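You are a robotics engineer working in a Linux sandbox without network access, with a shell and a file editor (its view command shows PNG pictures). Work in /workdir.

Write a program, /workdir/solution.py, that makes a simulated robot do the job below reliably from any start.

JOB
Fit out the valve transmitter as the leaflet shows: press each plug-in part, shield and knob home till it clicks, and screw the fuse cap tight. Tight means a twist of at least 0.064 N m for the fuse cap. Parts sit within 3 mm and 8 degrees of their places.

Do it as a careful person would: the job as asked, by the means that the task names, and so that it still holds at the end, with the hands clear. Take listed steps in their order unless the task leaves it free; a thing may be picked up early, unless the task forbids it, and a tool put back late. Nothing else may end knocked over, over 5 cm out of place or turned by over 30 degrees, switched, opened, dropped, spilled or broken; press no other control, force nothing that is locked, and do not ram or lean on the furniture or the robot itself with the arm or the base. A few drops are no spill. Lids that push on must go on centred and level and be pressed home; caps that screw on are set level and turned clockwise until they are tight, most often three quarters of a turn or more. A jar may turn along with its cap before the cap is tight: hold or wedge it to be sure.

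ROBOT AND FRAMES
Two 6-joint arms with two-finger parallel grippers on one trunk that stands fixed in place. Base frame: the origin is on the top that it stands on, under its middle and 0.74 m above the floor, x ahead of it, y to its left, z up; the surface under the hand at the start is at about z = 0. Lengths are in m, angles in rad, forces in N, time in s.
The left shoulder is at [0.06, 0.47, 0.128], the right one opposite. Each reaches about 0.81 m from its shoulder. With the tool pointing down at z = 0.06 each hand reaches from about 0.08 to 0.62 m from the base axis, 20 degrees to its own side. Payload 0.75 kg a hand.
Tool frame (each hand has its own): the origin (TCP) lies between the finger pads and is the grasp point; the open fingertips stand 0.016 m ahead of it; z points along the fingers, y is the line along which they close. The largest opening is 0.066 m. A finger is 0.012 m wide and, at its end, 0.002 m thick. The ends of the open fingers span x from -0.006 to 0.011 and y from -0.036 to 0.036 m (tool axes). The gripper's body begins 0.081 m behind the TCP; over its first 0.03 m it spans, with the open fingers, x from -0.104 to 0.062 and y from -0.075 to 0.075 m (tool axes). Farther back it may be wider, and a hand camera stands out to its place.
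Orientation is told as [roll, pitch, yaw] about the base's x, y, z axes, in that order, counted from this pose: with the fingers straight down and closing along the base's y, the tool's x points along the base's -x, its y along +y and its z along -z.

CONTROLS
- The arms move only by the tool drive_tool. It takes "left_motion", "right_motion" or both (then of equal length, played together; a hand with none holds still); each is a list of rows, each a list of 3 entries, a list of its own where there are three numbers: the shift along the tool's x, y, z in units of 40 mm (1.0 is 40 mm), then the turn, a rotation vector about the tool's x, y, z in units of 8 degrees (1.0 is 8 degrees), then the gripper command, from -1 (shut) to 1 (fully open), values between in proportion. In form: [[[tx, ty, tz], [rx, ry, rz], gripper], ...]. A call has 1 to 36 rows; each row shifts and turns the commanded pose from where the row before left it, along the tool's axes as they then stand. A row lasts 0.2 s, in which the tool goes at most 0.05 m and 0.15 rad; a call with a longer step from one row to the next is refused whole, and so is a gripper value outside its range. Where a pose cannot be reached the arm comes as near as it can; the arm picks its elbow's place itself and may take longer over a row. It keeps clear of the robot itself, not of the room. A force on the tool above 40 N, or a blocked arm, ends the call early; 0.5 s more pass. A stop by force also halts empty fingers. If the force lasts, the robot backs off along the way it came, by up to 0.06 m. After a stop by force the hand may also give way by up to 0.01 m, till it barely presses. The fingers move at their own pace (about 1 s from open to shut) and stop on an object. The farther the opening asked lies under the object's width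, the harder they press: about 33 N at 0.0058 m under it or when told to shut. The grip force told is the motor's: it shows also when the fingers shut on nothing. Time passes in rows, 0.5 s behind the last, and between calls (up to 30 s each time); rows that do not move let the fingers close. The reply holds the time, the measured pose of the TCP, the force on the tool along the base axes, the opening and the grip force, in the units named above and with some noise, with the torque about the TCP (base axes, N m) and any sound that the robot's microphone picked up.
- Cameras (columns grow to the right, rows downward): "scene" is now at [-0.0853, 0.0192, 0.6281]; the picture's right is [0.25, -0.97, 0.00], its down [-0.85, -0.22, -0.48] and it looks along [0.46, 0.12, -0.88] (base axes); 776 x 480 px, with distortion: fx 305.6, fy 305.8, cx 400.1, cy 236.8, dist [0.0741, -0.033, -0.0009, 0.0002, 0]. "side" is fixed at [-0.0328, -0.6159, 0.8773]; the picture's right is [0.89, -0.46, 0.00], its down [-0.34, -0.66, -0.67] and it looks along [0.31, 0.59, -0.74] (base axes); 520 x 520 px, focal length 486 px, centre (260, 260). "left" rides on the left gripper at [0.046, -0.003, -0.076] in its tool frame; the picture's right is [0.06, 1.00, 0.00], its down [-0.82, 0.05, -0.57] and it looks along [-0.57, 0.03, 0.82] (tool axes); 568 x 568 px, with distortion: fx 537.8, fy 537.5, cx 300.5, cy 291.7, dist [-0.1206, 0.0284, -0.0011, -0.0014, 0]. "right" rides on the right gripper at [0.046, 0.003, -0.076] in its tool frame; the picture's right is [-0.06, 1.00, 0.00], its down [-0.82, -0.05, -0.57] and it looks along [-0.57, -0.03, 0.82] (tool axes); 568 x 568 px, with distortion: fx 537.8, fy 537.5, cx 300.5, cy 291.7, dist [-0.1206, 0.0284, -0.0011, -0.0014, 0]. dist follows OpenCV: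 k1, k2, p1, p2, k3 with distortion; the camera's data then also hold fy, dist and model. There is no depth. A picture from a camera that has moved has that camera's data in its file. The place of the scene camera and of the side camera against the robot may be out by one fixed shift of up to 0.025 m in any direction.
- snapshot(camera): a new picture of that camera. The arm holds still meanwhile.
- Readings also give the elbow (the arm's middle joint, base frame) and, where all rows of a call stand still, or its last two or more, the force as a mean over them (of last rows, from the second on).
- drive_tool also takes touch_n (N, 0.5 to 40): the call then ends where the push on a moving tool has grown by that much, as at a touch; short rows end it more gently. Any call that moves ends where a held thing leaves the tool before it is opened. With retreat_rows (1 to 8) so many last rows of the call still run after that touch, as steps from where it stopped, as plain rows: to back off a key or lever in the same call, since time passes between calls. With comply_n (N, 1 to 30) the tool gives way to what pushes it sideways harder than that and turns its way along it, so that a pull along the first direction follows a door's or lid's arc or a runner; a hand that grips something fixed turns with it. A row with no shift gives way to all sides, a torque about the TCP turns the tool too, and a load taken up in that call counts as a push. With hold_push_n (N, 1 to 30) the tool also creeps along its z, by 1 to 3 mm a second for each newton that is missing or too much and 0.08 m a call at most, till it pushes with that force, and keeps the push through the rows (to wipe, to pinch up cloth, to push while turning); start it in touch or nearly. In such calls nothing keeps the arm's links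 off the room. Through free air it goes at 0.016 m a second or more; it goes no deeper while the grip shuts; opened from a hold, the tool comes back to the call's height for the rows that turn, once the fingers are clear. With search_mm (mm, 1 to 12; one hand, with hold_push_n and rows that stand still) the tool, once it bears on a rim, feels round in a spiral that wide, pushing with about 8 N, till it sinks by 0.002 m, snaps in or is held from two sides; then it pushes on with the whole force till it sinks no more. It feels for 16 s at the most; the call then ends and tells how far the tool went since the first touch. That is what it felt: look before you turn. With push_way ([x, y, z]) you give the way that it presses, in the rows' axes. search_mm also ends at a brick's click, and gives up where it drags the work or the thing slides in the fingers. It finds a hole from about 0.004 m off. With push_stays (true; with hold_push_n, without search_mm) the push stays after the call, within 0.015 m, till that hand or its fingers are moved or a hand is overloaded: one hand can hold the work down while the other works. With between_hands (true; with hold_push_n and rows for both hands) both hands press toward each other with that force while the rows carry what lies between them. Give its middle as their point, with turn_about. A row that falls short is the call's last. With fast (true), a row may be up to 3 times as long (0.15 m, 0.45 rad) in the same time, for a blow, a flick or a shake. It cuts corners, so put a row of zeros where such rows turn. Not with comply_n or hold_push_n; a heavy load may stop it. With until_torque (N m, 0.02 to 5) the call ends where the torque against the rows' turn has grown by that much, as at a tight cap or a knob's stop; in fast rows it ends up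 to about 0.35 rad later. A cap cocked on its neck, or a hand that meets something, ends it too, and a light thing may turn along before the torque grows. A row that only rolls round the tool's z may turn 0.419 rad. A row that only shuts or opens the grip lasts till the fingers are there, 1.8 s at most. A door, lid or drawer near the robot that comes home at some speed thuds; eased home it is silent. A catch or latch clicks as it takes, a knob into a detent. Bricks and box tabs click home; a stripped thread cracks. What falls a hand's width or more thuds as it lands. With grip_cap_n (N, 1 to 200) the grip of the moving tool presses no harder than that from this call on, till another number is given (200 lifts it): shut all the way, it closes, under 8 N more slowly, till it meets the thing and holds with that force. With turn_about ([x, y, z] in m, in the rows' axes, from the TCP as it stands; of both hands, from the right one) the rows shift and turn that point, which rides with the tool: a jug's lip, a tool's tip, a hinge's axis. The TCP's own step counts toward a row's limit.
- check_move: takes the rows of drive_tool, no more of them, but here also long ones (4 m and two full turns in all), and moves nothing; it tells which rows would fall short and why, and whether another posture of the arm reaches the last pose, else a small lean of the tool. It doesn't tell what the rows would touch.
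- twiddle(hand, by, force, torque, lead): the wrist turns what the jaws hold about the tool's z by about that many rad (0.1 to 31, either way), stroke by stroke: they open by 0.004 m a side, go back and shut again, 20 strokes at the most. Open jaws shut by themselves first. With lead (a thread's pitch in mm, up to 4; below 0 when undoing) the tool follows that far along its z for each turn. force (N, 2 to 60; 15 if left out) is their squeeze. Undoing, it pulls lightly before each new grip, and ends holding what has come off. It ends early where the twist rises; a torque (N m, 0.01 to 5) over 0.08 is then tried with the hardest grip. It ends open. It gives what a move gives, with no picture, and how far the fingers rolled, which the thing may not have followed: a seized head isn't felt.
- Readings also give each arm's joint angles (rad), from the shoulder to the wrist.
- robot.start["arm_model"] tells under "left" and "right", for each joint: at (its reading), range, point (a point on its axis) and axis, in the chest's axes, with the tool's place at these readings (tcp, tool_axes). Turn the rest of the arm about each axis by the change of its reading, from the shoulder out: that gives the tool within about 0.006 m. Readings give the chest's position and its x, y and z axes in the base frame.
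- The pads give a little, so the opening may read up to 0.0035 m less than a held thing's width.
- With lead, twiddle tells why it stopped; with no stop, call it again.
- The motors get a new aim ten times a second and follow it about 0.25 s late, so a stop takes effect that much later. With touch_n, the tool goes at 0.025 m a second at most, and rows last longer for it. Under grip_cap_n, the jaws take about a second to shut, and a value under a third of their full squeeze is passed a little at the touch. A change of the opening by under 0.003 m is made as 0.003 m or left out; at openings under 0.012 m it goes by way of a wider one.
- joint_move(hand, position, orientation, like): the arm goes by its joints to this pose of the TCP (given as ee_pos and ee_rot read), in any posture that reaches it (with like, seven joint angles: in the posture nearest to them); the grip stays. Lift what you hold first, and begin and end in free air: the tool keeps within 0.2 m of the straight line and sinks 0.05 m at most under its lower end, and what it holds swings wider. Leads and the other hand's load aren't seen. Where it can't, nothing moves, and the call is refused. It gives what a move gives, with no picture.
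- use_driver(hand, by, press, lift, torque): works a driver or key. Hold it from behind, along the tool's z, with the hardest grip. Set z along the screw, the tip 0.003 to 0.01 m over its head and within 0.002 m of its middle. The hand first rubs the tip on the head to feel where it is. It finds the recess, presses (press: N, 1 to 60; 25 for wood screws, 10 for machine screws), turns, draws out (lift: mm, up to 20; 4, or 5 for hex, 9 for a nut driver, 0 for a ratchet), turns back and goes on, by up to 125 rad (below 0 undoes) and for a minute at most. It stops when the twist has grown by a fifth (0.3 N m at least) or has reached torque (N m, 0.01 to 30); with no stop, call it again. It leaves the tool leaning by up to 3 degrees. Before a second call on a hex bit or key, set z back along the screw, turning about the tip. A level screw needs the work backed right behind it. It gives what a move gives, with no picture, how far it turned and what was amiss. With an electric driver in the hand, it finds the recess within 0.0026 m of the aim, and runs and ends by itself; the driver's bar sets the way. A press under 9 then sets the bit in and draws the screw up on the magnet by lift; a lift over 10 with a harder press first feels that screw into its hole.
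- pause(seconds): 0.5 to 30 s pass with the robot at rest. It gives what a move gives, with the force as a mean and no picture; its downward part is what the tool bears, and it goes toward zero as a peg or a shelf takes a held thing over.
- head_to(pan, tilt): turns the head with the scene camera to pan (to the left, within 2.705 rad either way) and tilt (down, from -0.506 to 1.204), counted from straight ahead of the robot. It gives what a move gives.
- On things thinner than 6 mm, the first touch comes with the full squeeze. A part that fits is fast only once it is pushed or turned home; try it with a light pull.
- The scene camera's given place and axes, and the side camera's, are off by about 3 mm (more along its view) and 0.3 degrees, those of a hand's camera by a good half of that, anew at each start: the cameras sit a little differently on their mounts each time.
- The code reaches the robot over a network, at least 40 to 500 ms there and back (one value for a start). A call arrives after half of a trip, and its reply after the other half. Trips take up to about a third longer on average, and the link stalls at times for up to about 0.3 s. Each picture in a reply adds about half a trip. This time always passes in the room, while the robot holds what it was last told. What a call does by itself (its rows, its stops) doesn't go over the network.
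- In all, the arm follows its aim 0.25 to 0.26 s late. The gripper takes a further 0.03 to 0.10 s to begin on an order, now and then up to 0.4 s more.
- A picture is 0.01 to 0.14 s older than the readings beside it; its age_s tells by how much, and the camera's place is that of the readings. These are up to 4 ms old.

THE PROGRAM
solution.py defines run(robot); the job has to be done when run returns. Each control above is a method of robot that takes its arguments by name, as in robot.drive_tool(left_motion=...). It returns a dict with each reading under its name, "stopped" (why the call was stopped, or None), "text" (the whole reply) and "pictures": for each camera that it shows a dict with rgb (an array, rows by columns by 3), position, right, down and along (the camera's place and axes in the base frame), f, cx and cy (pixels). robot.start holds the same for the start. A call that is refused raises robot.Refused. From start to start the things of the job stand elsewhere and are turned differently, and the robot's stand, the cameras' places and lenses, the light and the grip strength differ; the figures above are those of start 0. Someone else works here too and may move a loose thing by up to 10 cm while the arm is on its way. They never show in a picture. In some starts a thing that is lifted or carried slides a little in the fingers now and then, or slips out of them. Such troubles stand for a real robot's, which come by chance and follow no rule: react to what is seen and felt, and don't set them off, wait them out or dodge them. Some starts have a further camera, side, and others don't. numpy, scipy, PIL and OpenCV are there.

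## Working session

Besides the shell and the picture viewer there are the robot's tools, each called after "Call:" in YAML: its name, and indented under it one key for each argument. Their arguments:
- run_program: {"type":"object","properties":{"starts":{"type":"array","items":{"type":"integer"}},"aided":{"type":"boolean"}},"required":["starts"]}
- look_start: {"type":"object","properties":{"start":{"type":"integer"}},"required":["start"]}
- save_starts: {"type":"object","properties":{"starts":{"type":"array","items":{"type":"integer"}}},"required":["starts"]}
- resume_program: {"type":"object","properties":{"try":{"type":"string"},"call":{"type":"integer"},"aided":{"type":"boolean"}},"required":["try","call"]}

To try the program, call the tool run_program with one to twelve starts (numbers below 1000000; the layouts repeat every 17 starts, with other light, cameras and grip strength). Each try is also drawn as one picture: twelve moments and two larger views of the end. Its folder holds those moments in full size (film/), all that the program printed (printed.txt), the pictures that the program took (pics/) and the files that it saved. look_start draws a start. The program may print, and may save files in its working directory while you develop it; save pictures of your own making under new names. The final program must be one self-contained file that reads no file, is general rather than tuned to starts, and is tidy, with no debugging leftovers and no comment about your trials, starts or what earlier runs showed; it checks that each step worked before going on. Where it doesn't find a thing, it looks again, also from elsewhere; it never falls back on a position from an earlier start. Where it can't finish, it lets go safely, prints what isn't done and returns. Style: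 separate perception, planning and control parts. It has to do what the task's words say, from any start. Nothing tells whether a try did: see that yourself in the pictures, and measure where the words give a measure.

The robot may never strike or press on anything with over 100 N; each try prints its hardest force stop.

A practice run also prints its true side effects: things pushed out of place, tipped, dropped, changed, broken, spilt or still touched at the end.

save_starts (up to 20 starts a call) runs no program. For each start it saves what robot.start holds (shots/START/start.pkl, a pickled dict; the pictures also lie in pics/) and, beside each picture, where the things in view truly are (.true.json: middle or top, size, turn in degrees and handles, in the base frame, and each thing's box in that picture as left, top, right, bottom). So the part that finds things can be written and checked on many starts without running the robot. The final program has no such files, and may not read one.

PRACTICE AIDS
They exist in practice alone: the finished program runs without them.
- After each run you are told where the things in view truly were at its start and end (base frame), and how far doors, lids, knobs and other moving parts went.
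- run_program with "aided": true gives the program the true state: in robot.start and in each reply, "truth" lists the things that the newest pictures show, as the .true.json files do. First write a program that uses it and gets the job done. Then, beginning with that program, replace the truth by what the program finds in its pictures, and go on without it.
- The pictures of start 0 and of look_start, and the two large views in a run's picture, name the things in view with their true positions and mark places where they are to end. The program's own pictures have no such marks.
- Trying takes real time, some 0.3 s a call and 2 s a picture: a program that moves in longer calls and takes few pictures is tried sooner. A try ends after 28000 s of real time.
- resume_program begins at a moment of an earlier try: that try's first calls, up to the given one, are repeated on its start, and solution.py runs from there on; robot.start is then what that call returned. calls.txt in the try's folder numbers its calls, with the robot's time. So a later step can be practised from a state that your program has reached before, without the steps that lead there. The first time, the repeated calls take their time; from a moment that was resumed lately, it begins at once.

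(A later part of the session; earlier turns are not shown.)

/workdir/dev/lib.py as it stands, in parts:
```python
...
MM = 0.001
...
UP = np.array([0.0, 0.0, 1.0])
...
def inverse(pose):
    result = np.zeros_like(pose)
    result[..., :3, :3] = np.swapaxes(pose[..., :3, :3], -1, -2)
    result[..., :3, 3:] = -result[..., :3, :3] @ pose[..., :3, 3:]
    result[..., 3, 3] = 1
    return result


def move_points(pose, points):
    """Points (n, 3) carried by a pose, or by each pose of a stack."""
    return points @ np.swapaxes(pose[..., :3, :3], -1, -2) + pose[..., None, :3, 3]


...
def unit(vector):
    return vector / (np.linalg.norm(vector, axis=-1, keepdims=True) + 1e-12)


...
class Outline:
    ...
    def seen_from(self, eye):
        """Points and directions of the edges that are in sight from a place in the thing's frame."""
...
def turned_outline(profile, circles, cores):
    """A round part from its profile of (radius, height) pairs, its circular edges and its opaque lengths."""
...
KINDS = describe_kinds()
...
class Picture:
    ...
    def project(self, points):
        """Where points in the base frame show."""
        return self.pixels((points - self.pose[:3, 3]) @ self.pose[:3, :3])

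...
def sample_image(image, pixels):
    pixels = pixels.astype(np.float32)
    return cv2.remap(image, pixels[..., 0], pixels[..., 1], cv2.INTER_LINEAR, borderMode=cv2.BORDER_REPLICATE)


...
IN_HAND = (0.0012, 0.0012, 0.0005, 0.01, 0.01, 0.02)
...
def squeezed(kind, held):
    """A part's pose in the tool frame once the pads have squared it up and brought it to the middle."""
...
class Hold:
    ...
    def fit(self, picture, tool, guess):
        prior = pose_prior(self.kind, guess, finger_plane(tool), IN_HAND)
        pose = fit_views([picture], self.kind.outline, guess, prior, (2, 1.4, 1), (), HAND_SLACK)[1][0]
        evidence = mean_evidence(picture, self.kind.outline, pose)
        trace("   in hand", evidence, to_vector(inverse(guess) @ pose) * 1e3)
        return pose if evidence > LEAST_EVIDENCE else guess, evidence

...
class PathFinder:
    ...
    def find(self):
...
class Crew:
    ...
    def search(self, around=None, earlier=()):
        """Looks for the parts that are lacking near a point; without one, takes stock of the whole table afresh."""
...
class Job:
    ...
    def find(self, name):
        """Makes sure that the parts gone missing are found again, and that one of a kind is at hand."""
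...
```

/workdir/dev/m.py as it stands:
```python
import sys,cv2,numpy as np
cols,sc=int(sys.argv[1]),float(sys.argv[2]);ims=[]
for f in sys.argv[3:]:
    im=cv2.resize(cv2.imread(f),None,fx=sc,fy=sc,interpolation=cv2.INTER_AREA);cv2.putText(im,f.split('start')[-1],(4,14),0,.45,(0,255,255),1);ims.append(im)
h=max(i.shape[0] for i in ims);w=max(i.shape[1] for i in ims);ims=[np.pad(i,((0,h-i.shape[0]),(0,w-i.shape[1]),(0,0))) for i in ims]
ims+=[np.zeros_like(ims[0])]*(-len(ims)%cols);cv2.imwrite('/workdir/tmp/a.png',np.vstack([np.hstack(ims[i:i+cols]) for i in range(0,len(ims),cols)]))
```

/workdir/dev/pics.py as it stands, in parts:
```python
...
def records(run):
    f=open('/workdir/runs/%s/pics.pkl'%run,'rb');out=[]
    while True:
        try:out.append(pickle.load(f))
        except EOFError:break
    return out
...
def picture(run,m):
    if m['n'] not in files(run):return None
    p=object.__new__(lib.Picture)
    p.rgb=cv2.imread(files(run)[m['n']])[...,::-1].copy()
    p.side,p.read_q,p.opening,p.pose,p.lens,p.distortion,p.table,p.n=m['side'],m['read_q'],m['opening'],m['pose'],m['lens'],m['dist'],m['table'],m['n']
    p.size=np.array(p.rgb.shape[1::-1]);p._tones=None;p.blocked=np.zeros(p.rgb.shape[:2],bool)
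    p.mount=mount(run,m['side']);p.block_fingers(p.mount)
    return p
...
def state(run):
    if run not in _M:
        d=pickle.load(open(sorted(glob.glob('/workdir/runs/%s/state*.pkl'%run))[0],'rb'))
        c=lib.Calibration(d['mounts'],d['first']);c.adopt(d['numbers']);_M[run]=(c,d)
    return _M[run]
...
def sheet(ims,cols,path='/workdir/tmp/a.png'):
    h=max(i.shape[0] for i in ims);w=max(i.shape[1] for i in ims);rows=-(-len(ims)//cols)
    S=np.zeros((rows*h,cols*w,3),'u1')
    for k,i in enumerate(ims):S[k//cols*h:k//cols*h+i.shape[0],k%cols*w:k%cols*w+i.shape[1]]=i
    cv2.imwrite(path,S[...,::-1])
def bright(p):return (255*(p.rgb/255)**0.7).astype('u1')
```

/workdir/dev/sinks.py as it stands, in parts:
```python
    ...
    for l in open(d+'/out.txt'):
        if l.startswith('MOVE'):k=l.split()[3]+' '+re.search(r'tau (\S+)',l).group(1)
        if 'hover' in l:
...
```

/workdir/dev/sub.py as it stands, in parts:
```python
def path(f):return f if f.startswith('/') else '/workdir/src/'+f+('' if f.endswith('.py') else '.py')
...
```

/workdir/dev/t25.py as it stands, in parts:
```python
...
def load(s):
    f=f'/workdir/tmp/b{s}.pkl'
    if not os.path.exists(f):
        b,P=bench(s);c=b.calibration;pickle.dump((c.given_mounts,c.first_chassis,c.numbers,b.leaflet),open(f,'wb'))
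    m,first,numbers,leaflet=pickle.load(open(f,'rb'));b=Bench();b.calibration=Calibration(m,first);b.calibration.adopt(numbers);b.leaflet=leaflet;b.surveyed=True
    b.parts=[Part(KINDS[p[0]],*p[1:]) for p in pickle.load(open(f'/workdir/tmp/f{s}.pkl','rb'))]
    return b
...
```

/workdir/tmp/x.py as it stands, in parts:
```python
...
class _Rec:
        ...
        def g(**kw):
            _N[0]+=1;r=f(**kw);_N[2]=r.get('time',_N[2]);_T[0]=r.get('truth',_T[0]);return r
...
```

```bash
cd /workdir; export OMP_NUM_THREADS=1 OPENBLAS_NUM_THREADS=1; cat > dev/t61.py <<'E'
# replay of in-hand fits under variants; tilt error against truth
import sys,glob,re,collections;sys.path.insert(0,'/workdir/dev')
import numpy as np,lib,pics
from lib import *
lib.trace=lambda *a:None
NAMES={'coil':'tank coil','cooler':'anode cooler','fuse':'cartridge fuse','relay':'antenna relay','shield':'valve shield'}
def truth(T,kind,pose):
    if not T:return None
    T=T['things'] if isinstance(T,dict) else T
    c=(pose@(0,0,(kind.height-kind.pins)/2*MM,1))[:3];n=NAMES.get(kind.name,kind.name)
    L=[t for t in T if n in t['name'] and np.linalg.norm(t['centre']-c)<0.04]
    return min(L,key=lambda t:np.linalg.norm(t['centre']-c)) if L else None
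base=lib.edge_samples
def variant(limit):
    def es(picture,outline,pose,screens=()):
        points,pixels,tangents=base(picture,outline,pose,screens)
        if limit<1 and len(points):
            eye=(inverse(pose)@picture.pose[:,3])[:3];P,D=outline.seen_from(eye)
            bad=P[np.abs((unit(P-eye)*D).sum(1))>limit]
            keep=np.array([not (np.abs(bad-p).sum(1)<1e-9).any() for p in points],bool)
            return points[keep],pixels[keep],tangents[keep]
        return points,pixels,tangents
    return es
V=[(1,.02),(.93,.02),(.85,.02),(.93,.01),(.93,.005),(.93,.0005)]
out=collections.defaultdict(list)
for d in sorted(glob.glob('/workdir/runs/03[4-9]*')+glob.glob('/workdir/runs/04[1-9]*'))[int(sys.argv[1])::2]:
    run=d.split('/')[-1]
    try:R=pics.records(run);pics.state(run)
    except Exception:continue
    txt=open(d+'/out.txt').read()
    slid={int(m[3]) for m in re.finditer(r'slide (\S+) \[(.*?)\].*\n.*\n\s+TRUE held #(\d+)',txt) if float(m[1]) or np.abs(np.array(m[2].split(),float)).max()>0}
    for i,(m,tag,W,name,T) in enumerate(R):
        if tag!='ref' or R[i-1][1]!='pre' or [r[1] for r in R[i+1:i+3]]!=['held','held'] or any(r[0]['n'] in slid for r in R[i+1:i+3]):continue
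        kind=KINDS[name];t=truth(R[i+2][4],kind,R[i+2][2][0])
        if not t or t.get('tilt') is None:continue
        P=[pics.picture(run,r[0]) for r in R[i:i+3]]
        if any(p is None for p in P):continue
        tools=[p.pose@inverse(p.mount) for p in P];errs=[]
        for limit,tw in V:
            lib.edge_samples=variant(limit);lib.IN_HAND=lib.IN_HAND[:5]+(tw,)
            h=object.__new__(Hold);h.kind=kind;held=squeezed(kind,inverse(tools[0])@R[i-1][2][0])
            for p,tool in zip(P,tools):
                pose=h.fit(p,tool,tool@held)[0];held=inverse(tool)@pose
            errs.append(t['tilt']-np.degrees(np.arccos(np.clip(pose[2,2],-1,1))))
        if abs(errs[0])<15:out[name.split()[-1] if 'crystal' in name else name].append(errs)
import pickle;pickle.dump(dict(out),open('/workdir/tmp/t61_%s.pkl'%sys.argv[1],'wb'))
E
(timeout 560 python dev/t61.py 0 & timeout 560 python dev/t61.py 1; wait); python - <<'E'
import pickle,numpy as np
A=[pickle.load(open('/workdir/tmp/t61_%d.pkl'%i,'rb')) for i in (0,1)]
for k in A[0]:
    e=np.array(A[0][k]+A[1].get(k,[]));print(k,len(e),'rms',np.sqrt((e**2).mean(0)).round(2),'>1.5',(abs(e)>1.5).sum(0))
E
```

```text
coil 31 rms [0.53 0.57 0.57 0.52 0.41 0.38] >1.5 [0 0 0 0 0 0]
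output valve 62 rms [0.82 0.78 0.79 1.04 1.08 1.09] >1.5 [3 3 3 7 7 7]
cooler 44 rms [0.61 0.62 0.61 0.6  0.52 0.47] >1.5 [0 0 0 0 0 0]
small valve 79 rms [0.93 0.93 0.93 0.82 0.74 0.73] >1.5 [5 5 6 4 3 3]
shield 80 rms [0.69 0.52 0.53 0.4  0.37 0.42] >1.5 [7 3 3 0 0 0]
relay 25 rms [0.73 0.87 0.87 0.78 0.69 0.66] >1.5 [1 2 2 1 1 1]
fuse 16 rms [0.79 0.79 0.79 0.64 0.38 0.34] >1.5 [0 0 0 0 0 0]
crystal 126 rms [1.   1.01 1.   0.95 0.91 0.9 ] >1.5 [13 13 13  9  9  8]
```

```bash
cd /workdir; cat src/c_outline.py; grep -n "def close_view" -A28 src/n_views.py
```

```text
# ======================================================================
# Outlines: the edges that a thing shows to a camera (built in mm)
# ======================================================================

def shares(count):
    return (np.arange(count) + 1) / (count + 1)


class Outline:
    """Sample points on sharp edges, round flanks and bevels, and the bodies that hide them."""

    def __init__(self):
        self.edges = np.zeros((0, 6))
        self.flanks = np.zeros((0, 5))
        self.bevels = np.zeros((0, 13))
        self.tubes = np.zeros((0, 6))
        self.boxes = np.zeros((0, 2, 3))

    def circle(self, x, y, z, radius, count=24):
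        angle = (np.arange(count) + 0.5) * 2 * np.pi / count
        c, s, zero = np.cos(angle), np.sin(angle), np.zeros(count)
        self.edges = np.r_[self.edges, np.c_[np.c_[x + radius * c, y + radius * s, z + zero] * MM, -s, c, zero]]

    def line(self, start, end, count):
        run = np.subtract(end, start)
        points = (start + shares(count)[:, None] * run) * MM
        self.edges = np.r_[self.edges, np.c_[points, np.tile(unit(run), (count, 1))]]

    def rectangle(self, x, y, z, half_x, half_y, spacing=4):
        for sign in (-1, 1):
            self.line((x - half_x, y + sign * half_y, z), (x + half_x, y + sign * half_y, z), int(2 * half_x / spacing))
            self.line((x + sign * half_x, y - half_y, z), (x + sign * half_x, y + half_y, z), int(2 * half_y / spacing))

    def flank(self, x, y, lower, upper, count):
        """The side of a cone between two (radius, height) pairs."""
        (r0, z0), (r1, z1) = lower, upper
        rows = [np.r_[np.array([x, y, z0 + t * (z1 - z0), r0 + t * (r1 - r0)]) * MM, (r1 - r0) / (z1 - z0)]
                for t in shares(count)]
        self.flanks = np.r_[self.flanks, rows]

    def tube(self, x, y, bottom, top, inner, outer):
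        self.tubes = np.r_[self.tubes, [np.array([x, y, bottom, top, inner, outer]) * MM]]

    def box(self, low, high):
        self.boxes = np.r_[self.boxes, [np.array([low, high]) * MM]]

    def block(self, low, high, radius, spacing):
        """A box with rounded edges."""
        low, high, axes, rows = np.array(low, float), np.array(high, float), np.eye(3), []
        self.box(low + 0.3 * radius, high - 0.3 * radius)
        for k, a, b in itertools.product(range(3), (-1, 1), (-1, 1)):
            first, second = a * axes[(k + 1) % 3], b * axes[(k + 2) % 3]
            for t in shares(int((high[k] - low[k]) / spacing)):
                point = (low + high) / 2 + (first + second) * ((high - low) / 2 - radius)
                point[k] = low[k] + t * (high[k] - low[k])
                rows.append(np.r_[point * MM, axes[k], first, second, radius * MM])
        self.bevels = np.r_[self.bevels, rows]

    def seen_from(self, eye):
        """Points and directions of the edges that are in sight from a place in the thing's frame."""
        points, directions = [self.edges[:, :3]], [self.edges[:, 3:]]
        x, y, z, radius, slope = self.flanks.T
        grazing = (radius + slope * (eye[Z] - z)) / (np.hypot(eye[X] - x, eye[Y] - y) + 1e-9)
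        for sign in (-1, 1):
            angle = np.arctan2(eye[Y] - y, eye[X] - x) + sign * np.arccos(np.clip(grazing, -1, 1))
            c, s, shows = np.cos(angle), np.sin(angle), np.abs(grazing) < 1
            points.append(np.c_[x + radius * c, y + radius * s, z][shows])
            directions.append(np.c_[slope * c, slope * s, np.ones(len(c))][shows])
        centre, along, first, second, radius = np.split(self.bevels, [3, 6, 9, 12], axis=1)
        normal = unit(np.cross(along, eye - centre))
        normal *= np.sign((normal * (first + second)).sum(1))[:, None]
        shows = ((normal * first).sum(1) > 0) & ((normal * second).sum(1) > 0)
        points = np.concatenate(points + [(centre + radius * normal)[shows]])
        directions = np.concatenate(directions + [along[shows]])
        shows = ~self.hides(points, eye)
        return points[shows], directions[shows]

    def hides(self, points, eye, slack=0.15 * MM):
        """Which points lie behind this thing; a negative slack counts near misses too."""
        ray = eye - points
        ray[np.abs(ray) < 1e-9] = 1e-9
        hidden = np.zeros(len(points), bool)
        if len(self.tubes):
            x, y, bottom, top, inner, outer = self.tubes.T
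            px, py, pz = points[:, :1] - x, points[:, 1:2] - y, points[:, 2:]
            dx, dy, dz = ray[:, :1], ray[:, 1:2], ray[:, 2:]
            a, b = (bottom + slack - pz) / dz, (top - slack - pz) / dz
            enter, leave = np.maximum(np.minimum(a, b), 0), np.minimum(np.maximum(a, b), 1)
            nearest = np.clip(-(px * dx + py * dy) / (dx * dx + dy * dy), enter, leave)
            least, at_entry, at_exit = (np.hypot(px + t * dx, py + t * dy) for t in (nearest, enter, leave))
            in_wall = (least < outer - slack) & (np.maximum(at_entry, at_exit) > inner + slack)
            hidden |= ((leave > enter) & in_wall).any(1)
        if len(self.boxes):
            a = (self.boxes[:, 0] + slack - points[:, None]) / ray[:, None]
            b = (self.boxes[:, 1] - slack - points[:, None]) / ray[:, None]
            hidden |= (np.maximum(np.minimum(a, b).max(2), 0) < np.minimum(np.maximum(a, b).min(2), 1)).any(1)
        return hidden
73:def close_view(spaces, mounts, point, direction, screens, postures):
74-    """The side and posture for a close look at a point, as nearly as may be from a direction; None if there is none."""
75-    cameras = camera_ring(point, (0.13, 0.18), (10, 25, 40, 55), 16)
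76-    facing = unit(cameras[:, :3, 3] - point) @ direction
77-    cameras = cameras[facing > 0.3]
78-    eyes = np.unique(cameras[:, :3, 3].round(6), axis=0)
79-    hidden = np.array([eye for eye in eyes if screened(point[None], eye, screens, 0.004)[0]]).reshape(-1, 3)
80-    cameras = cameras[np.linalg.norm(cameras[:, None, :3, 3] - hidden, axis=2).min(1, initial=1) > 0.001]
81-    options = []
82-    for space in spaces:
83-        for camera, q in zip(*reachable_views(space, mounts[space.side], cameras)):
84-            ray = camera[:3, 3] - point
85-            merit = unit(ray) @ direction - 2 * np.linalg.norm(ray) - 0.03 * joint_distance(q, postures[space.side])
86-            options.append((merit, space.side, q))
87-    return max(options, key=lambda option: option[0])[1:] if options else None
88-
89-
90-def view_before_grasp(space, mount, tool, rise, point, least_opening):
91-    """A posture near a grasp from which the hand's camera sees a point, and the opening to have there; or None."""
92-    steps = [(rise, 0), (rise, 0.03), (0.02, 0.04), (0.02, 0.07), (0.005, 0.06), (rise + 0.03, 0.05)]
93-    tools = np.array([shift(z=up) @ tool @ shift(z=-back) for up, back in steps])
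94-    seen = unit(move_points(inverse(tools @ mount), point[None])[:, 0])
95-    q = space.kinematics.joints(tools)
96-    for least_facing, opening in itertools.product(np.cos([17 * DEG, 25 * DEG]), (FULL_OPENING, least_opening)):
97-        usable = (seen[:, Z] > least_facing) & (space.joint_room(q) > 0.02) & (space.clearance(q, opening) > 0.006)
98-        if usable.any():
99-            return q[usable.argmax()], opening
100-    return None
```

```bash
cd /workdir; for s in 37 46 49 50; do echo == $s; awk '/^STEP 3/{f=1} /^STEP 4/{f=0} f' runs/041_start$s/out.txt | grep -E "MOVE|TRUE held|chassis|hover|sink|HEARD|OUTCOME|let go|seated" | cut -c1-150 | sed 's/  */ /g'; done; echo; grep -c "HEARD.*pop" runs/03[4-9]*/out.txt runs/041*/out.txt | grep -v ":0" | tr '\n' ' '
```

```text
== 37
MOVE #229 t=587.6 cooler standing [539.3 451.4 9.3] left tau -40 [-3. 0. 23.] -> fitted [400.9 -61.1 144.5] cost 11.584 41.8 41.8 cpu 145
 TRUE held #243 [ 1.6 5.1 -1.2] (1, 179.0) 0.439
 TRUE held #245 [ 4.2 1.2 -1.2] (0, 59.0) 0.108
 chassis [ 0. -0.] 0.0 0
 hover [-0.1 0.1 13.1 -0.3 -3.9 1.8]
 sink 0 [-0.6 -0.6 8.2 -1.8 0.1 1.7] [-4.4 5.2 -2.3]
 HEARD pop
 sink 0 [-0.3 -0.1 5.8 -0.2 -1.9 1.2] [ 2. -3.2 1.4]
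 OUTCOME home [400.9 -61.1 144.5]
 HEARD snap
 let go
 seated cooler 0.733 [ 0.2 -0.1 0.9 37.7 -16.4 -0. ]
== 46
MOVE #233 t=590.3 cooler standing [387.2 494.4 9.4] left tau -40 [-3. 0. 23.] -> fitted [407.6 -55.6 144.5] cost 11.538 41.8 41.8 cpu 133
 TRUE held #247 [-0.3 -3.5 -0.1] (0, -42.0) 0.688
 TRUE held #249 [-4.2 -1.4 -0.8] (0, 174.0) 0.204
 chassis [0. 0.] 0.0 0
 hover [-0.1 0.4 13.7 1.9 -0.5 2.2]
 sink 0 [ 0.5 0.1 8.2 0.4 -1.5 2.4] [-0.1 -1.1 -0.8]
 sink 0 [ 0.8 0.2 5.9 0.3 -3.5 2.2] [-0.8 -0.5 -0.7]
 HEARD pop
 OUTCOME home [407.6 -55.6 144.5]
 HEARD snap
 let go
 seated cooler 0.607 [ 0.2 0.1 0.5 19.7 -9.8 -0. ]
== 49
MOVE #248 t=732.8 cooler standing [297.4 387.3 9.8] left tau -40 [-3. 0. 23.] -> fitted [400.1 -60.5 144.5] cost 11.646 41.8 41.8 cpu 127
 TRUE held #262 [ 0.5 -0.7 -1.8] (0, 94.0) 0.414
 TRUE held #264 [ 4.7 3.1 -1.3] (0, 123.0) 0.943
 chassis [0. 0.] 0.0 0
 hover [-0.4 -0.5 12.9 1.5 3.7 -3.6]
 HEARD pop
 sink 0 [ 2.1 0.5 9.2 -1.3 -7.5 0.6] [ 2.3 -4.3 2.3]
 sink 0 [ 0.8 0. 4.3 3.2 -2.3 -0.6] [-2.6 3.1 -2.7]
 OUTCOME home [400.1 -60.5 144.5]
 HEARD snap
 let go
 seated cooler 0.682 [ -0. 0.2 0.9 35.3 -25.8 0. ]
== 50
MOVE #237 t=594.6 cooler standing [490.8 209.7 9.7] left tau -40 [-3. 0. 23.] -> fitted [406.5 -60.2 144.5] cost 11.733 41.8 41.8 cpu 136
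 TRUE held #251 [-5.8 4.1 -0.5] (0, 150.0) 0.321
 TRUE held #253 [-3.8 4. -0.8] (1, 179.0) 0.372
 chassis [-0. 0.] 0.0 0
 hover [-0.8 -0.1 11.4 -0.6 5.4 -2.5]
 HEARD pop
 sink 0 [-0. -0.3 6.1 -0.7 0.3 -2.4] [-2.5 4.1 -2.3]
 OUTCOME home [406.5 -60.2 144.5]
 HEARD snap
 let go
 seated cooler 0.717 [ -0.1 0. 0.3 37. -24.2 0. ]

runs/034_start21/out.txt:2 runs/035_start21/out.txt:2 runs/035_start22/out.txt:1 runs/037_start25/out.txt:2 runs/037_start28/out.txt:1 runs/039_start30/out.txt:2 runs/039_start41/out.txt:2 runs/039_start56/out.txt:1 runs/041_start37/out.txt:3 runs/041_start46/out.txt:1 runs/041_start49/out.txt:1 runs/041_start50/out.txt:1 
```

```bash
cd /workdir/runs; python /workdir/dev/m.py 3 1 041_start37/o0245_held.jpg 041_start49/o0264_held.jpg 041_start50/o0253_held.jpg; for s in 18 19 82 99; do echo == $s; awk '/^STEP 3/{f=1} /^STEP 5/{f=0} f' 041_start$s/out.txt | grep -E "MOVE|hover|sink|HEARD" | cut -c1-110 | sed 's/  */ /g'; done
```

```text
== 18
MOVE #264 t=672.0 cooler standing [291.6 443.3 9.1] left tau 35 [ 5. 0. 20.5] -> fitted [398.5 -56.6 144.
 hover [-0.3 -0.4 11.6 0.4 -3.5 -2.5]
 sink 0 [ 0.3 0.2 7.5 -0.7 3.7 -2.8] [-3.8 4.9 -3.2]
 sink 0 [ 0.1 0.5 3.3 -0.1 0.9 1.4] [-2.9 4.4 -2.6]
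MOVE #289 t=720.7 cooler standing [148.8 92.5 9.5] left tau -25 [ 2. 0. 23.] -> fitted [398.5 9.4 144.5]
 hover [-0.1 -0.1 13.4 -1.8 -3.2 -1.6]
 sink 0 [-0.1 0.2 6.9 0.1 1.6 -1.2] [-3.2 4.7 -3.2]
 sink 0 [ 0.6 -0.6 5.3 -1.7 -3.5 2.4] [ 0. -0.8 -1. ]
== 19
MOVE #272 t=728.6 cooler standing [101.8 156.4 9.1] left tau -40 [-3. 0. 23.] -> fitted [403.2 -59.9 144.5]
 hover [-0.4 0. 13.2 -2.1 1.2 1.7]
 sink 0 [ 0.9 -0.8 7.3 -2.1 2.2 -3.1] [-2. 3.3 -2. ]
 sink 0 [ 1. -0.5 4.6 1.8 -0.8 -2.8] [ 3.2 -5.7 0.4]
MOVE #299 t=792.2 cooler standing [153.5 80. 9.3] left tau -25 [ 2. 0. 23.] -> fitted [403.2 6.1 144.5]
 hover [-0.4 0.2 13.2 -0.9 3.2 -0.5]
 sink 0 [ 0.5 -0.5 7. -0. -1.8 -2.8] [-0.7 2.2 -2.2]
 sink 0 [ 0.4 -0. 3.1 0.9 0.2 1.8] [-4. 5.6 -3. ]
== 82
MOVE #201 t=525.2 cooler standing [429.3 144.9 9.3] left tau -15 [ 5. 0. 23.] -> fitted [352. -8.9 144.5]
 hover [ 0.1 -0.8 15.5 -2.4 -8.1 -1.2]
 sink 0 [-0.3 0.5 11.2 2.3 -2.9 4.3] [-3.2 7.4 -3.7]
 sink 0 [-0.2 0. 5.3 2.1 -1.1 -4.3] [ 1.2 -0.8 -0.4]
MOVE #228 t=578.1 cooler standing [175.1 432.5 9.4] left tau 30 [ 7. 0. 20.5] -> fitted [352. 57.1 144.
 hover [-0.6 -0.1 12.3 -0.1 0. 1.1]
 sink 0 [-0.3 -0.1 4.9 5.1 -1.7 -0.6] [ 4.3 -3.7 0.7]
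== 99
MOVE #247 t=589.3 cooler standing [428.8 144.7 9.6] left tau -15 [ 5. 0. 23.] -> fitted [351.9 -8.8 144.5]
 hover [-0. 0.3 13. 1.7 -1.8 4. ]
 sink 0 [-0. -0.3 7.2 -0.3 -1. -3.1] [-1.3 1.8 -2.4]
 sink 0 [ 1. 0.3 3.5 3.6 -1.9 -1.8] [ 4.3 -5.8 3. ]
MOVE #272 t=636.5 cooler standing [175.2 432. 9.3] left tau 30 [ 7. 0. 20.5] -> fitted [351.9 57.2 144.
 hover [ 0.1 0.9 13.3 -0.9 -2.5 -4.6]
 sink 0 [-0.6 -0.4 6.4 0.9 -0.5 -0.2] [ 0.3 0.1 -1.2]
 sink 0 [-0.1 0.6 1.3 5.3 -2.3 -0.4] [-5. 4. -1.7]
```

View /workdir/tmp/a.png

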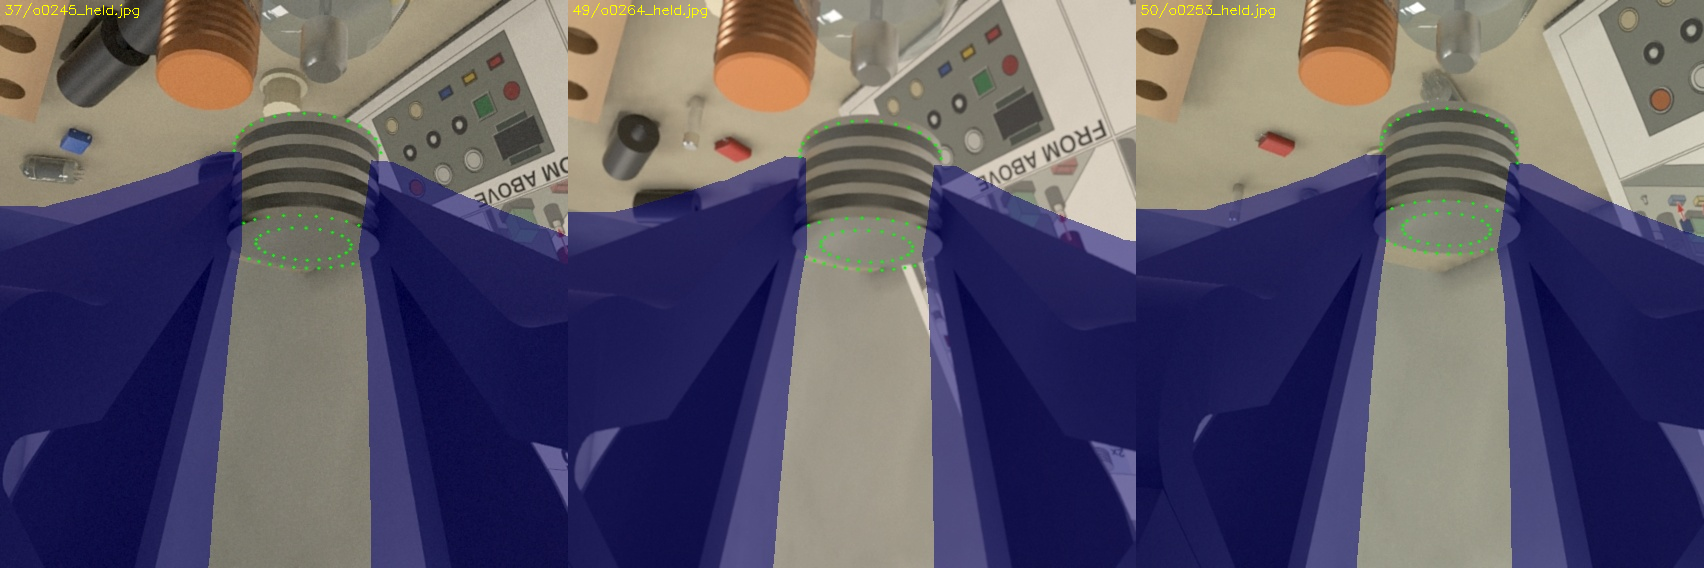

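```bash
cd /workdir; export OMP_NUM_THREADS=1; cat > dev/t62.py <<'E'
import sys,glob;sys.path.insert(0,'/workdir/dev')
import numpy as np,lib,pics,cv2
from lib import *
lib.trace=lambda *a:None
ims=[];zs=np.arange(-3,21,0.25)
for d in sorted(glob.glob('/workdir/runs/041*')):
    run=d.split('/')[-1]
    for m,tag,W,name,T in pics.records(run):
        if name=='cooler' and tag in('pre','ref'):
            p=pics.picture(run,m);eye=(inverse(W[0])@p.pose[:,3])[:3];el=np.degrees(np.arctan2(eye[2]-.009,np.hypot(*eye[:2])))
            if el>35:continue
            u=unit(eye*(1,1,0));pts=u*.0129+zs[:,None]*UP*MM;px=p.project(move_points(W[0],pts))
            v=sample_image(p.rgb.astype('f4'),px[None])[0].mean(1);g=np.gradient(v)
            pk=[(round(zs[i],2),int(g[i])) for i in range(1,len(zs)-1) if abs(g[i])>max(abs(g[i-1]),abs(g[i+1]),2)]
            print(run,tag,int(el),int(np.linalg.norm(eye)*1e3),' '.join('%.2f%s'%(z,'+' if s>0 else '-') for z,s in pk))
            c=p.project((W[0]@(0,0,.009,1))[:3]).astype(int);im=np.pad(pics.bright(p),((110,110),(110,110),(0,0)))
            if len(ims)<6:ims.append(cv2.resize(im[c[1]:c[1]+220,c[0]:c[0]+220],None,fx=2,fy=2))
pics.sheet(ims,3)
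E
python dev/t62.py
```

```text
041_start19 ref 25 102 -0.50+ 2.50- 3.75+ 7.75+ 9.75- 12.00+ 13.75- 16.25+ 18.00+ 19.50+ 20.25+
041_start37 ref 24 98 -1.75- 0.50+ 2.50- 3.25+ 4.50+ 6.25- 7.00+ 7.75+ 8.50+ 10.25- 12.50+ 13.50+ 14.25- 16.25+ 17.00- 18.50+
041_start46 ref 25 104 -1.00- -0.50+ 1.25- 3.75+ 5.50- 8.00+ 9.75- 11.75- 12.25+ 13.75- 16.25+ 18.00+
041_start49 ref 24 100 0.25+ 4.50+ 6.00- 8.50+ 10.25- 12.50+ 14.25- 16.25+ 18.00+ 20.00+
041_start50 ref 25 105 -1.25- -0.25+ 1.25- 3.75+ 5.50- 7.00+ 8.00+ 9.75- 12.00+ 13.75- 16.00+ 18.00+ 20.00+
```

View /workdir/tmp/a.png

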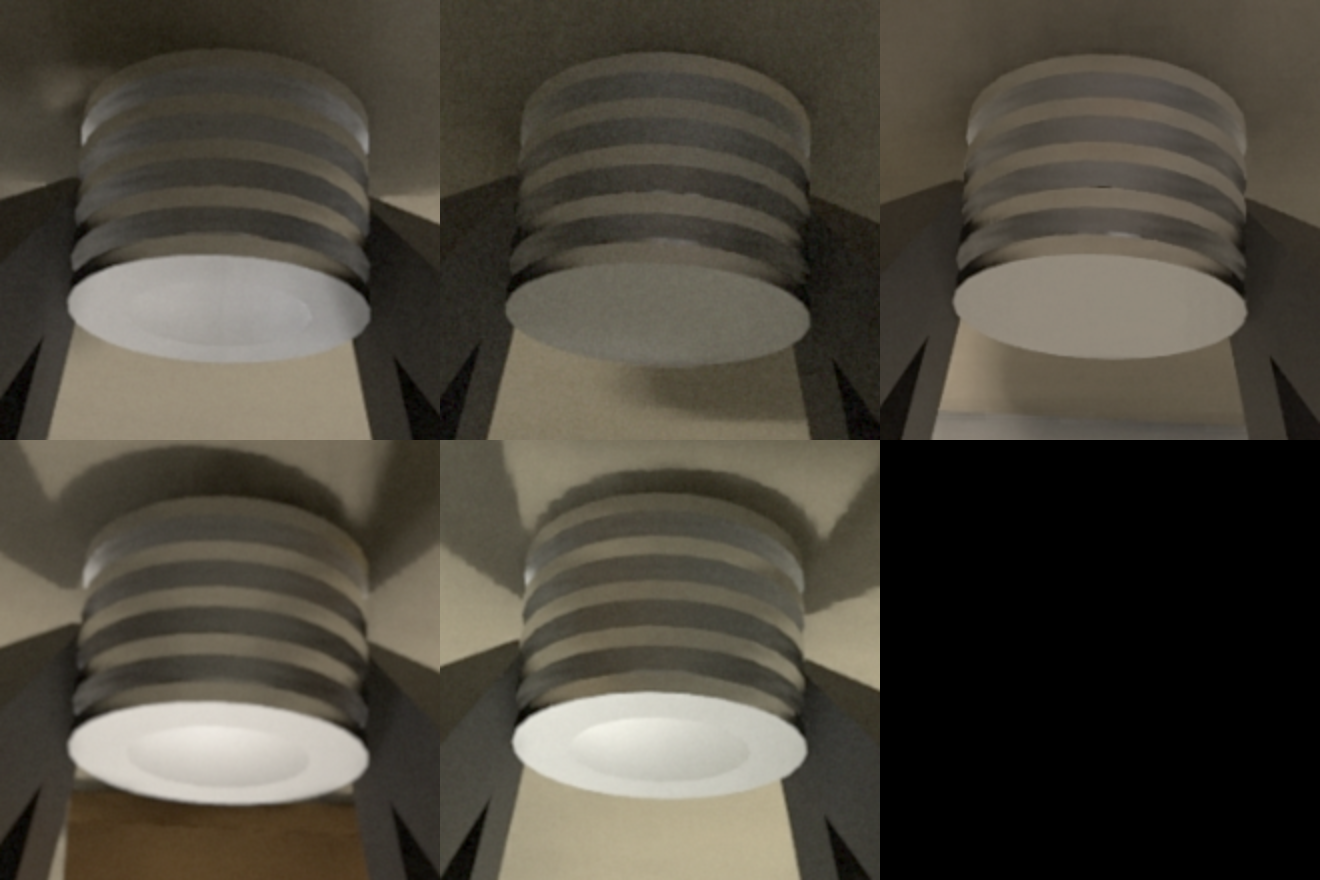

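```bash
cd /workdir; export OMP_NUM_THREADS=1; cat > dev/t63.py <<'E'
import sys,glob,re;sys.path.insert(0,'/workdir/dev')
import numpy as np,lib,pics
from lib import *
lib.trace=lambda *a:None
K=KINDS['cooler'];lib.IN_HAND=lib.IN_HAND[:5]+(.005,)
mk=lambda zs:turned_outline([(12.9,1),(12.9,18)],[(12.9,z) for z in zs]+[(8,18)],[(12.9,0,18)])
V=[K.outline,mk([0,1.8,18]),mk([0,1.8,16.2,18]),mk([0,1.8,4.05,5.85,8.1,9.9,12.15,13.95,16.2,18])];A=[]
for d in sorted(glob.glob('/workdir/runs/03[4-9]*')+glob.glob('/workdir/runs/04[1-9]*')):
    run=d.split('/')[-1]
    try:R=pics.records(run);pics.state(run)
    except Exception:continue
    txt=open(d+'/out.txt').read()
    for i,(m,tag,W,name,T) in enumerate(R):
        if name!='cooler' or tag!='ref' or R[i-1][1]!='pre' or [r[1] for r in R[i+1:i+3]]!=['held','held']:continue
        P=[pics.picture(run,r[0]) for r in R[i:i+3]]
        if any(p is None for p in P):continue
        seg=txt[txt.rfind('MOVE',0,txt.find('TRUE ref #%d '%m['n'])):];seg=seg[:seg.find('let go')]
        tools=[p.pose@inverse(p.mount) for p in P];o=[]
        for K.outline in V:
            h=object.__new__(Hold);h.kind=K;g=held=squeezed(K,inverse(tools[0])@R[i-1][2][0])
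            for p,tool in zip(P,tools):pose,ev=h.fit(p,tool,tool@held);held=inverse(tool)@pose
            dv=tools[2][:3,:3]@(held-g)[:3,3]*1e3;ax=unit(np.cross(tools[2][:3,Y],UP));o.append((dv@ax,dv[2],ev))
        A.append(o);tau=re.search(r'tau (\S+)',seg)
        if tau and (int(tau[1])<-30 or 'pop' in seg):print(run,tau[1],'POP' if 'pop' in seg else '   ',' | '.join('%5.1f %5.1f %.2f'%x for x in o))
A=np.array(A);print(len(A),np.median(np.abs(A),0).round(2),np.sqrt((A**2).mean(0)).round(2))
E
python dev/t63.py
```

```text
034_start20 -40       0.6  -0.2 0.41 |  -1.3   0.5 0.43 |  -1.4   0.6 0.47 |  -1.4   0.6 0.64
034_start21 30 POP   0.3   0.3 0.40 |   0.3   0.3 0.40 |   0.3   0.3 0.40 |   0.3   0.3 0.40
035_start21 30 POP   0.1   0.3 0.41 |   0.1   0.3 0.41 |   0.1   0.3 0.41 |   0.1   0.3 0.41
035_start22 25 POP   0.0   0.3 0.35 |   0.0   0.3 0.35 |  -0.0   0.5 0.42 |  -0.0   0.5 0.42
037_start25 -40 POP   0.5   0.2 0.39 |  -1.3   0.8 0.47 |  -1.4   0.9 0.51 |  -1.5   1.0 0.67
037_start25 -20 POP  -0.3   0.1 0.48 |  -0.7   0.4 0.53 |  -0.8   0.5 0.57 |  -0.8   0.5 0.71
037_start28 -40 POP   0.7  -0.2 0.40 |  -1.1   0.4 0.44 |  -1.1   0.5 0.48 |  -1.2   0.5 0.64
039_start30 35 POP   0.1   1.0 0.37 |   0.1   1.0 0.37 |   0.2   1.3 0.45 |   0.2   1.3 0.45
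039_start30 -25 POP   0.4   0.1 0.44 |  -0.4   0.6 0.47 |  -0.4   0.6 0.52 |  -0.5   0.6 0.68
039_start41 -40 POP   0.8  -0.3 0.41 |  -1.0   0.3 0.43 |  -1.0   0.4 0.47 |  -1.1   0.4 0.63
039_start41 -25 POP  -0.2   0.2 0.41 |  -1.2   0.9 0.46 |  -1.2   0.9 0.50 |  -1.2   0.9 0.65
039_start56 -25 POP   0.1   0.2 0.24 |  -0.1  -0.2 0.40 |  -0.1  -0.9 0.33 |  -0.2   0.3 0.53
039_start56 -60      -3.4   0.0 0.69 |  -0.5  -0.1 0.67 |  -0.7  -0.0 0.66 |  -0.8  -0.0 0.65
041_start19 -40       0.7  -0.0 0.41 |  -1.2   0.7 0.49 |  -1.3   0.7 0.53 |  -1.3   0.7 0.67
041_start37 -40 POP   0.8   0.1 0.31 |  -0.9   0.6 0.40 |  -1.1   0.8 0.44 |  -1.2   0.8 0.61
041_start46 -40 POP   0.7  -0.4 0.40 |  -1.1   0.2 0.48 |  -1.1   0.3 0.52 |  -1.2   0.3 0.67
041_start49 -40 POP  -0.6   0.5 0.35 |  -0.7   0.3 0.43 |  -0.8   0.4 0.46 |  -0.8   0.4 0.62
041_start50 -40 POP   1.2  -0.4 0.40 |  -0.7   0.2 0.43 |  -0.7   0.2 0.47 |  -0.7   0.2 0.62
50 [[0.28 0.31 0.41]
 [0.3  0.55 0.46]
 [0.34 0.62 0.5 ]
 [0.43 0.66 0.63]] [[0.64 0.53 0.43]
 [0.58 0.62 0.46]
 [0.62 0.74 0.5 ]
 [0.67 0.77 0.6 ]]
```

```bash
cd /workdir; export OMP_NUM_THREADS=1; python - <<'E'
s=open('dev/t63.py').read()
i=s.index('mk=lambda');j=s.index(';A=[]')
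s=s[:i]+'''mk=lambda r,h,zs:turned_outline([(r,1),(r,h)],[(r,z*h/18) for z in zs]+[(8,h)],[(r,0,h)])
Z4=[0,1.8,16.2,18]
V=[mk(13,18,Z4),mk(13.1,18,Z4),mk(13,18.2,Z4),mk(13.1,18.2,Z4)]'''+s[j:]
s=s.replace("np.median(np.abs(A),0)","np.mean(A,0)")
open('dev/t63.py','w').write(s)
E
python dev/t63.py
```

```text
034_start20 -40      -1.0   0.4 0.48 |  -0.7   0.3 0.48 |  -0.5   0.0 0.48 |  -0.2  -0.1 0.48
034_start21 30 POP   0.3  -0.2 0.42 |   0.3  -0.8 0.42 |   0.3  -0.4 0.42 |   0.3  -1.0 0.42
035_start21 30 POP   0.1  -0.2 0.47 |   0.1  -0.7 0.46 |   0.1  -0.3 0.46 |   0.1  -0.9 0.46
035_start22 25 POP   0.0  -0.1 0.46 |   0.1  -0.6 0.46 |   0.0  -0.2 0.46 |   0.1  -0.8 0.46
037_start25 -40 POP  -1.2   0.8 0.51 |  -0.9   0.7 0.51 |  -0.7   0.4 0.51 |  -0.4   0.3 0.51
037_start25 -20 POP  -0.4   0.1 0.57 |  -0.1  -0.2 0.57 |  -0.2  -0.2 0.58 |   0.1  -0.6 0.58
037_start28 -40 POP  -0.8   0.4 0.49 |  -0.6   0.3 0.50 |  -0.4   0.0 0.49 |  -0.1  -0.1 0.49
039_start30 35 POP   0.1   0.7 0.46 |   0.1   0.1 0.46 |   0.1   0.5 0.46 |   0.1  -0.1 0.46
039_start30 -25 POP  -0.1   0.3 0.53 |   0.2   0.1 0.53 |   0.2  -0.0 0.53 |   0.5  -0.3 0.53
039_start41 -40 POP  -0.7   0.3 0.49 |  -0.4   0.1 0.48 |  -0.3  -0.1 0.49 |   0.0  -0.2 0.48
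039_start41 -25 POP  -0.9   0.7 0.51 |  -0.6   0.4 0.51 |  -0.7   0.3 0.51 |  -0.3   0.0 0.51
039_start56 -25 POP   0.6  -1.1 0.39 |   0.9  -1.3 0.40 |   0.3  -1.3 0.32 |   1.1  -1.6 0.39
039_start56 -60      -0.5  -0.1 0.67 |  -0.2  -0.1 0.66 |   0.2  -0.3 0.66 |   0.4  -0.3 0.66
041_start19 -40      -0.9   0.6 0.53 |  -0.6   0.4 0.53 |  -0.5   0.2 0.53 |  -0.2   0.1 0.53
041_start37 -40 POP  -0.9   0.7 0.45 |  -0.7   0.6 0.44 |  -0.4   0.3 0.45 |  -0.1   0.2 0.45
041_start46 -40 POP  -0.8   0.2 0.53 |  -0.6   0.1 0.53 |  -0.3  -0.2 0.53 |  -0.0  -0.3 0.53
041_start49 -40 POP  -0.5   0.3 0.46 |  -0.2   0.2 0.45 |  -0.0  -0.1 0.46 |   0.3  -0.2 0.46
041_start50 -40 POP  -0.2   0.0 0.49 |   0.1  -0.1 0.49 |   0.2  -0.3 0.49 |   0.6  -0.5 0.49
50 [[-0.1   0.24  0.5 ]
 [ 0.09 -0.13  0.5 ]
 [ 0.05 -0.03  0.5 ]
 [ 0.26 -0.4   0.5 ]] [[0.46 0.44 0.51]
 [0.42 0.41 0.51]
 [0.32 0.36 0.51]
 [0.42 0.54 0.51]]
```

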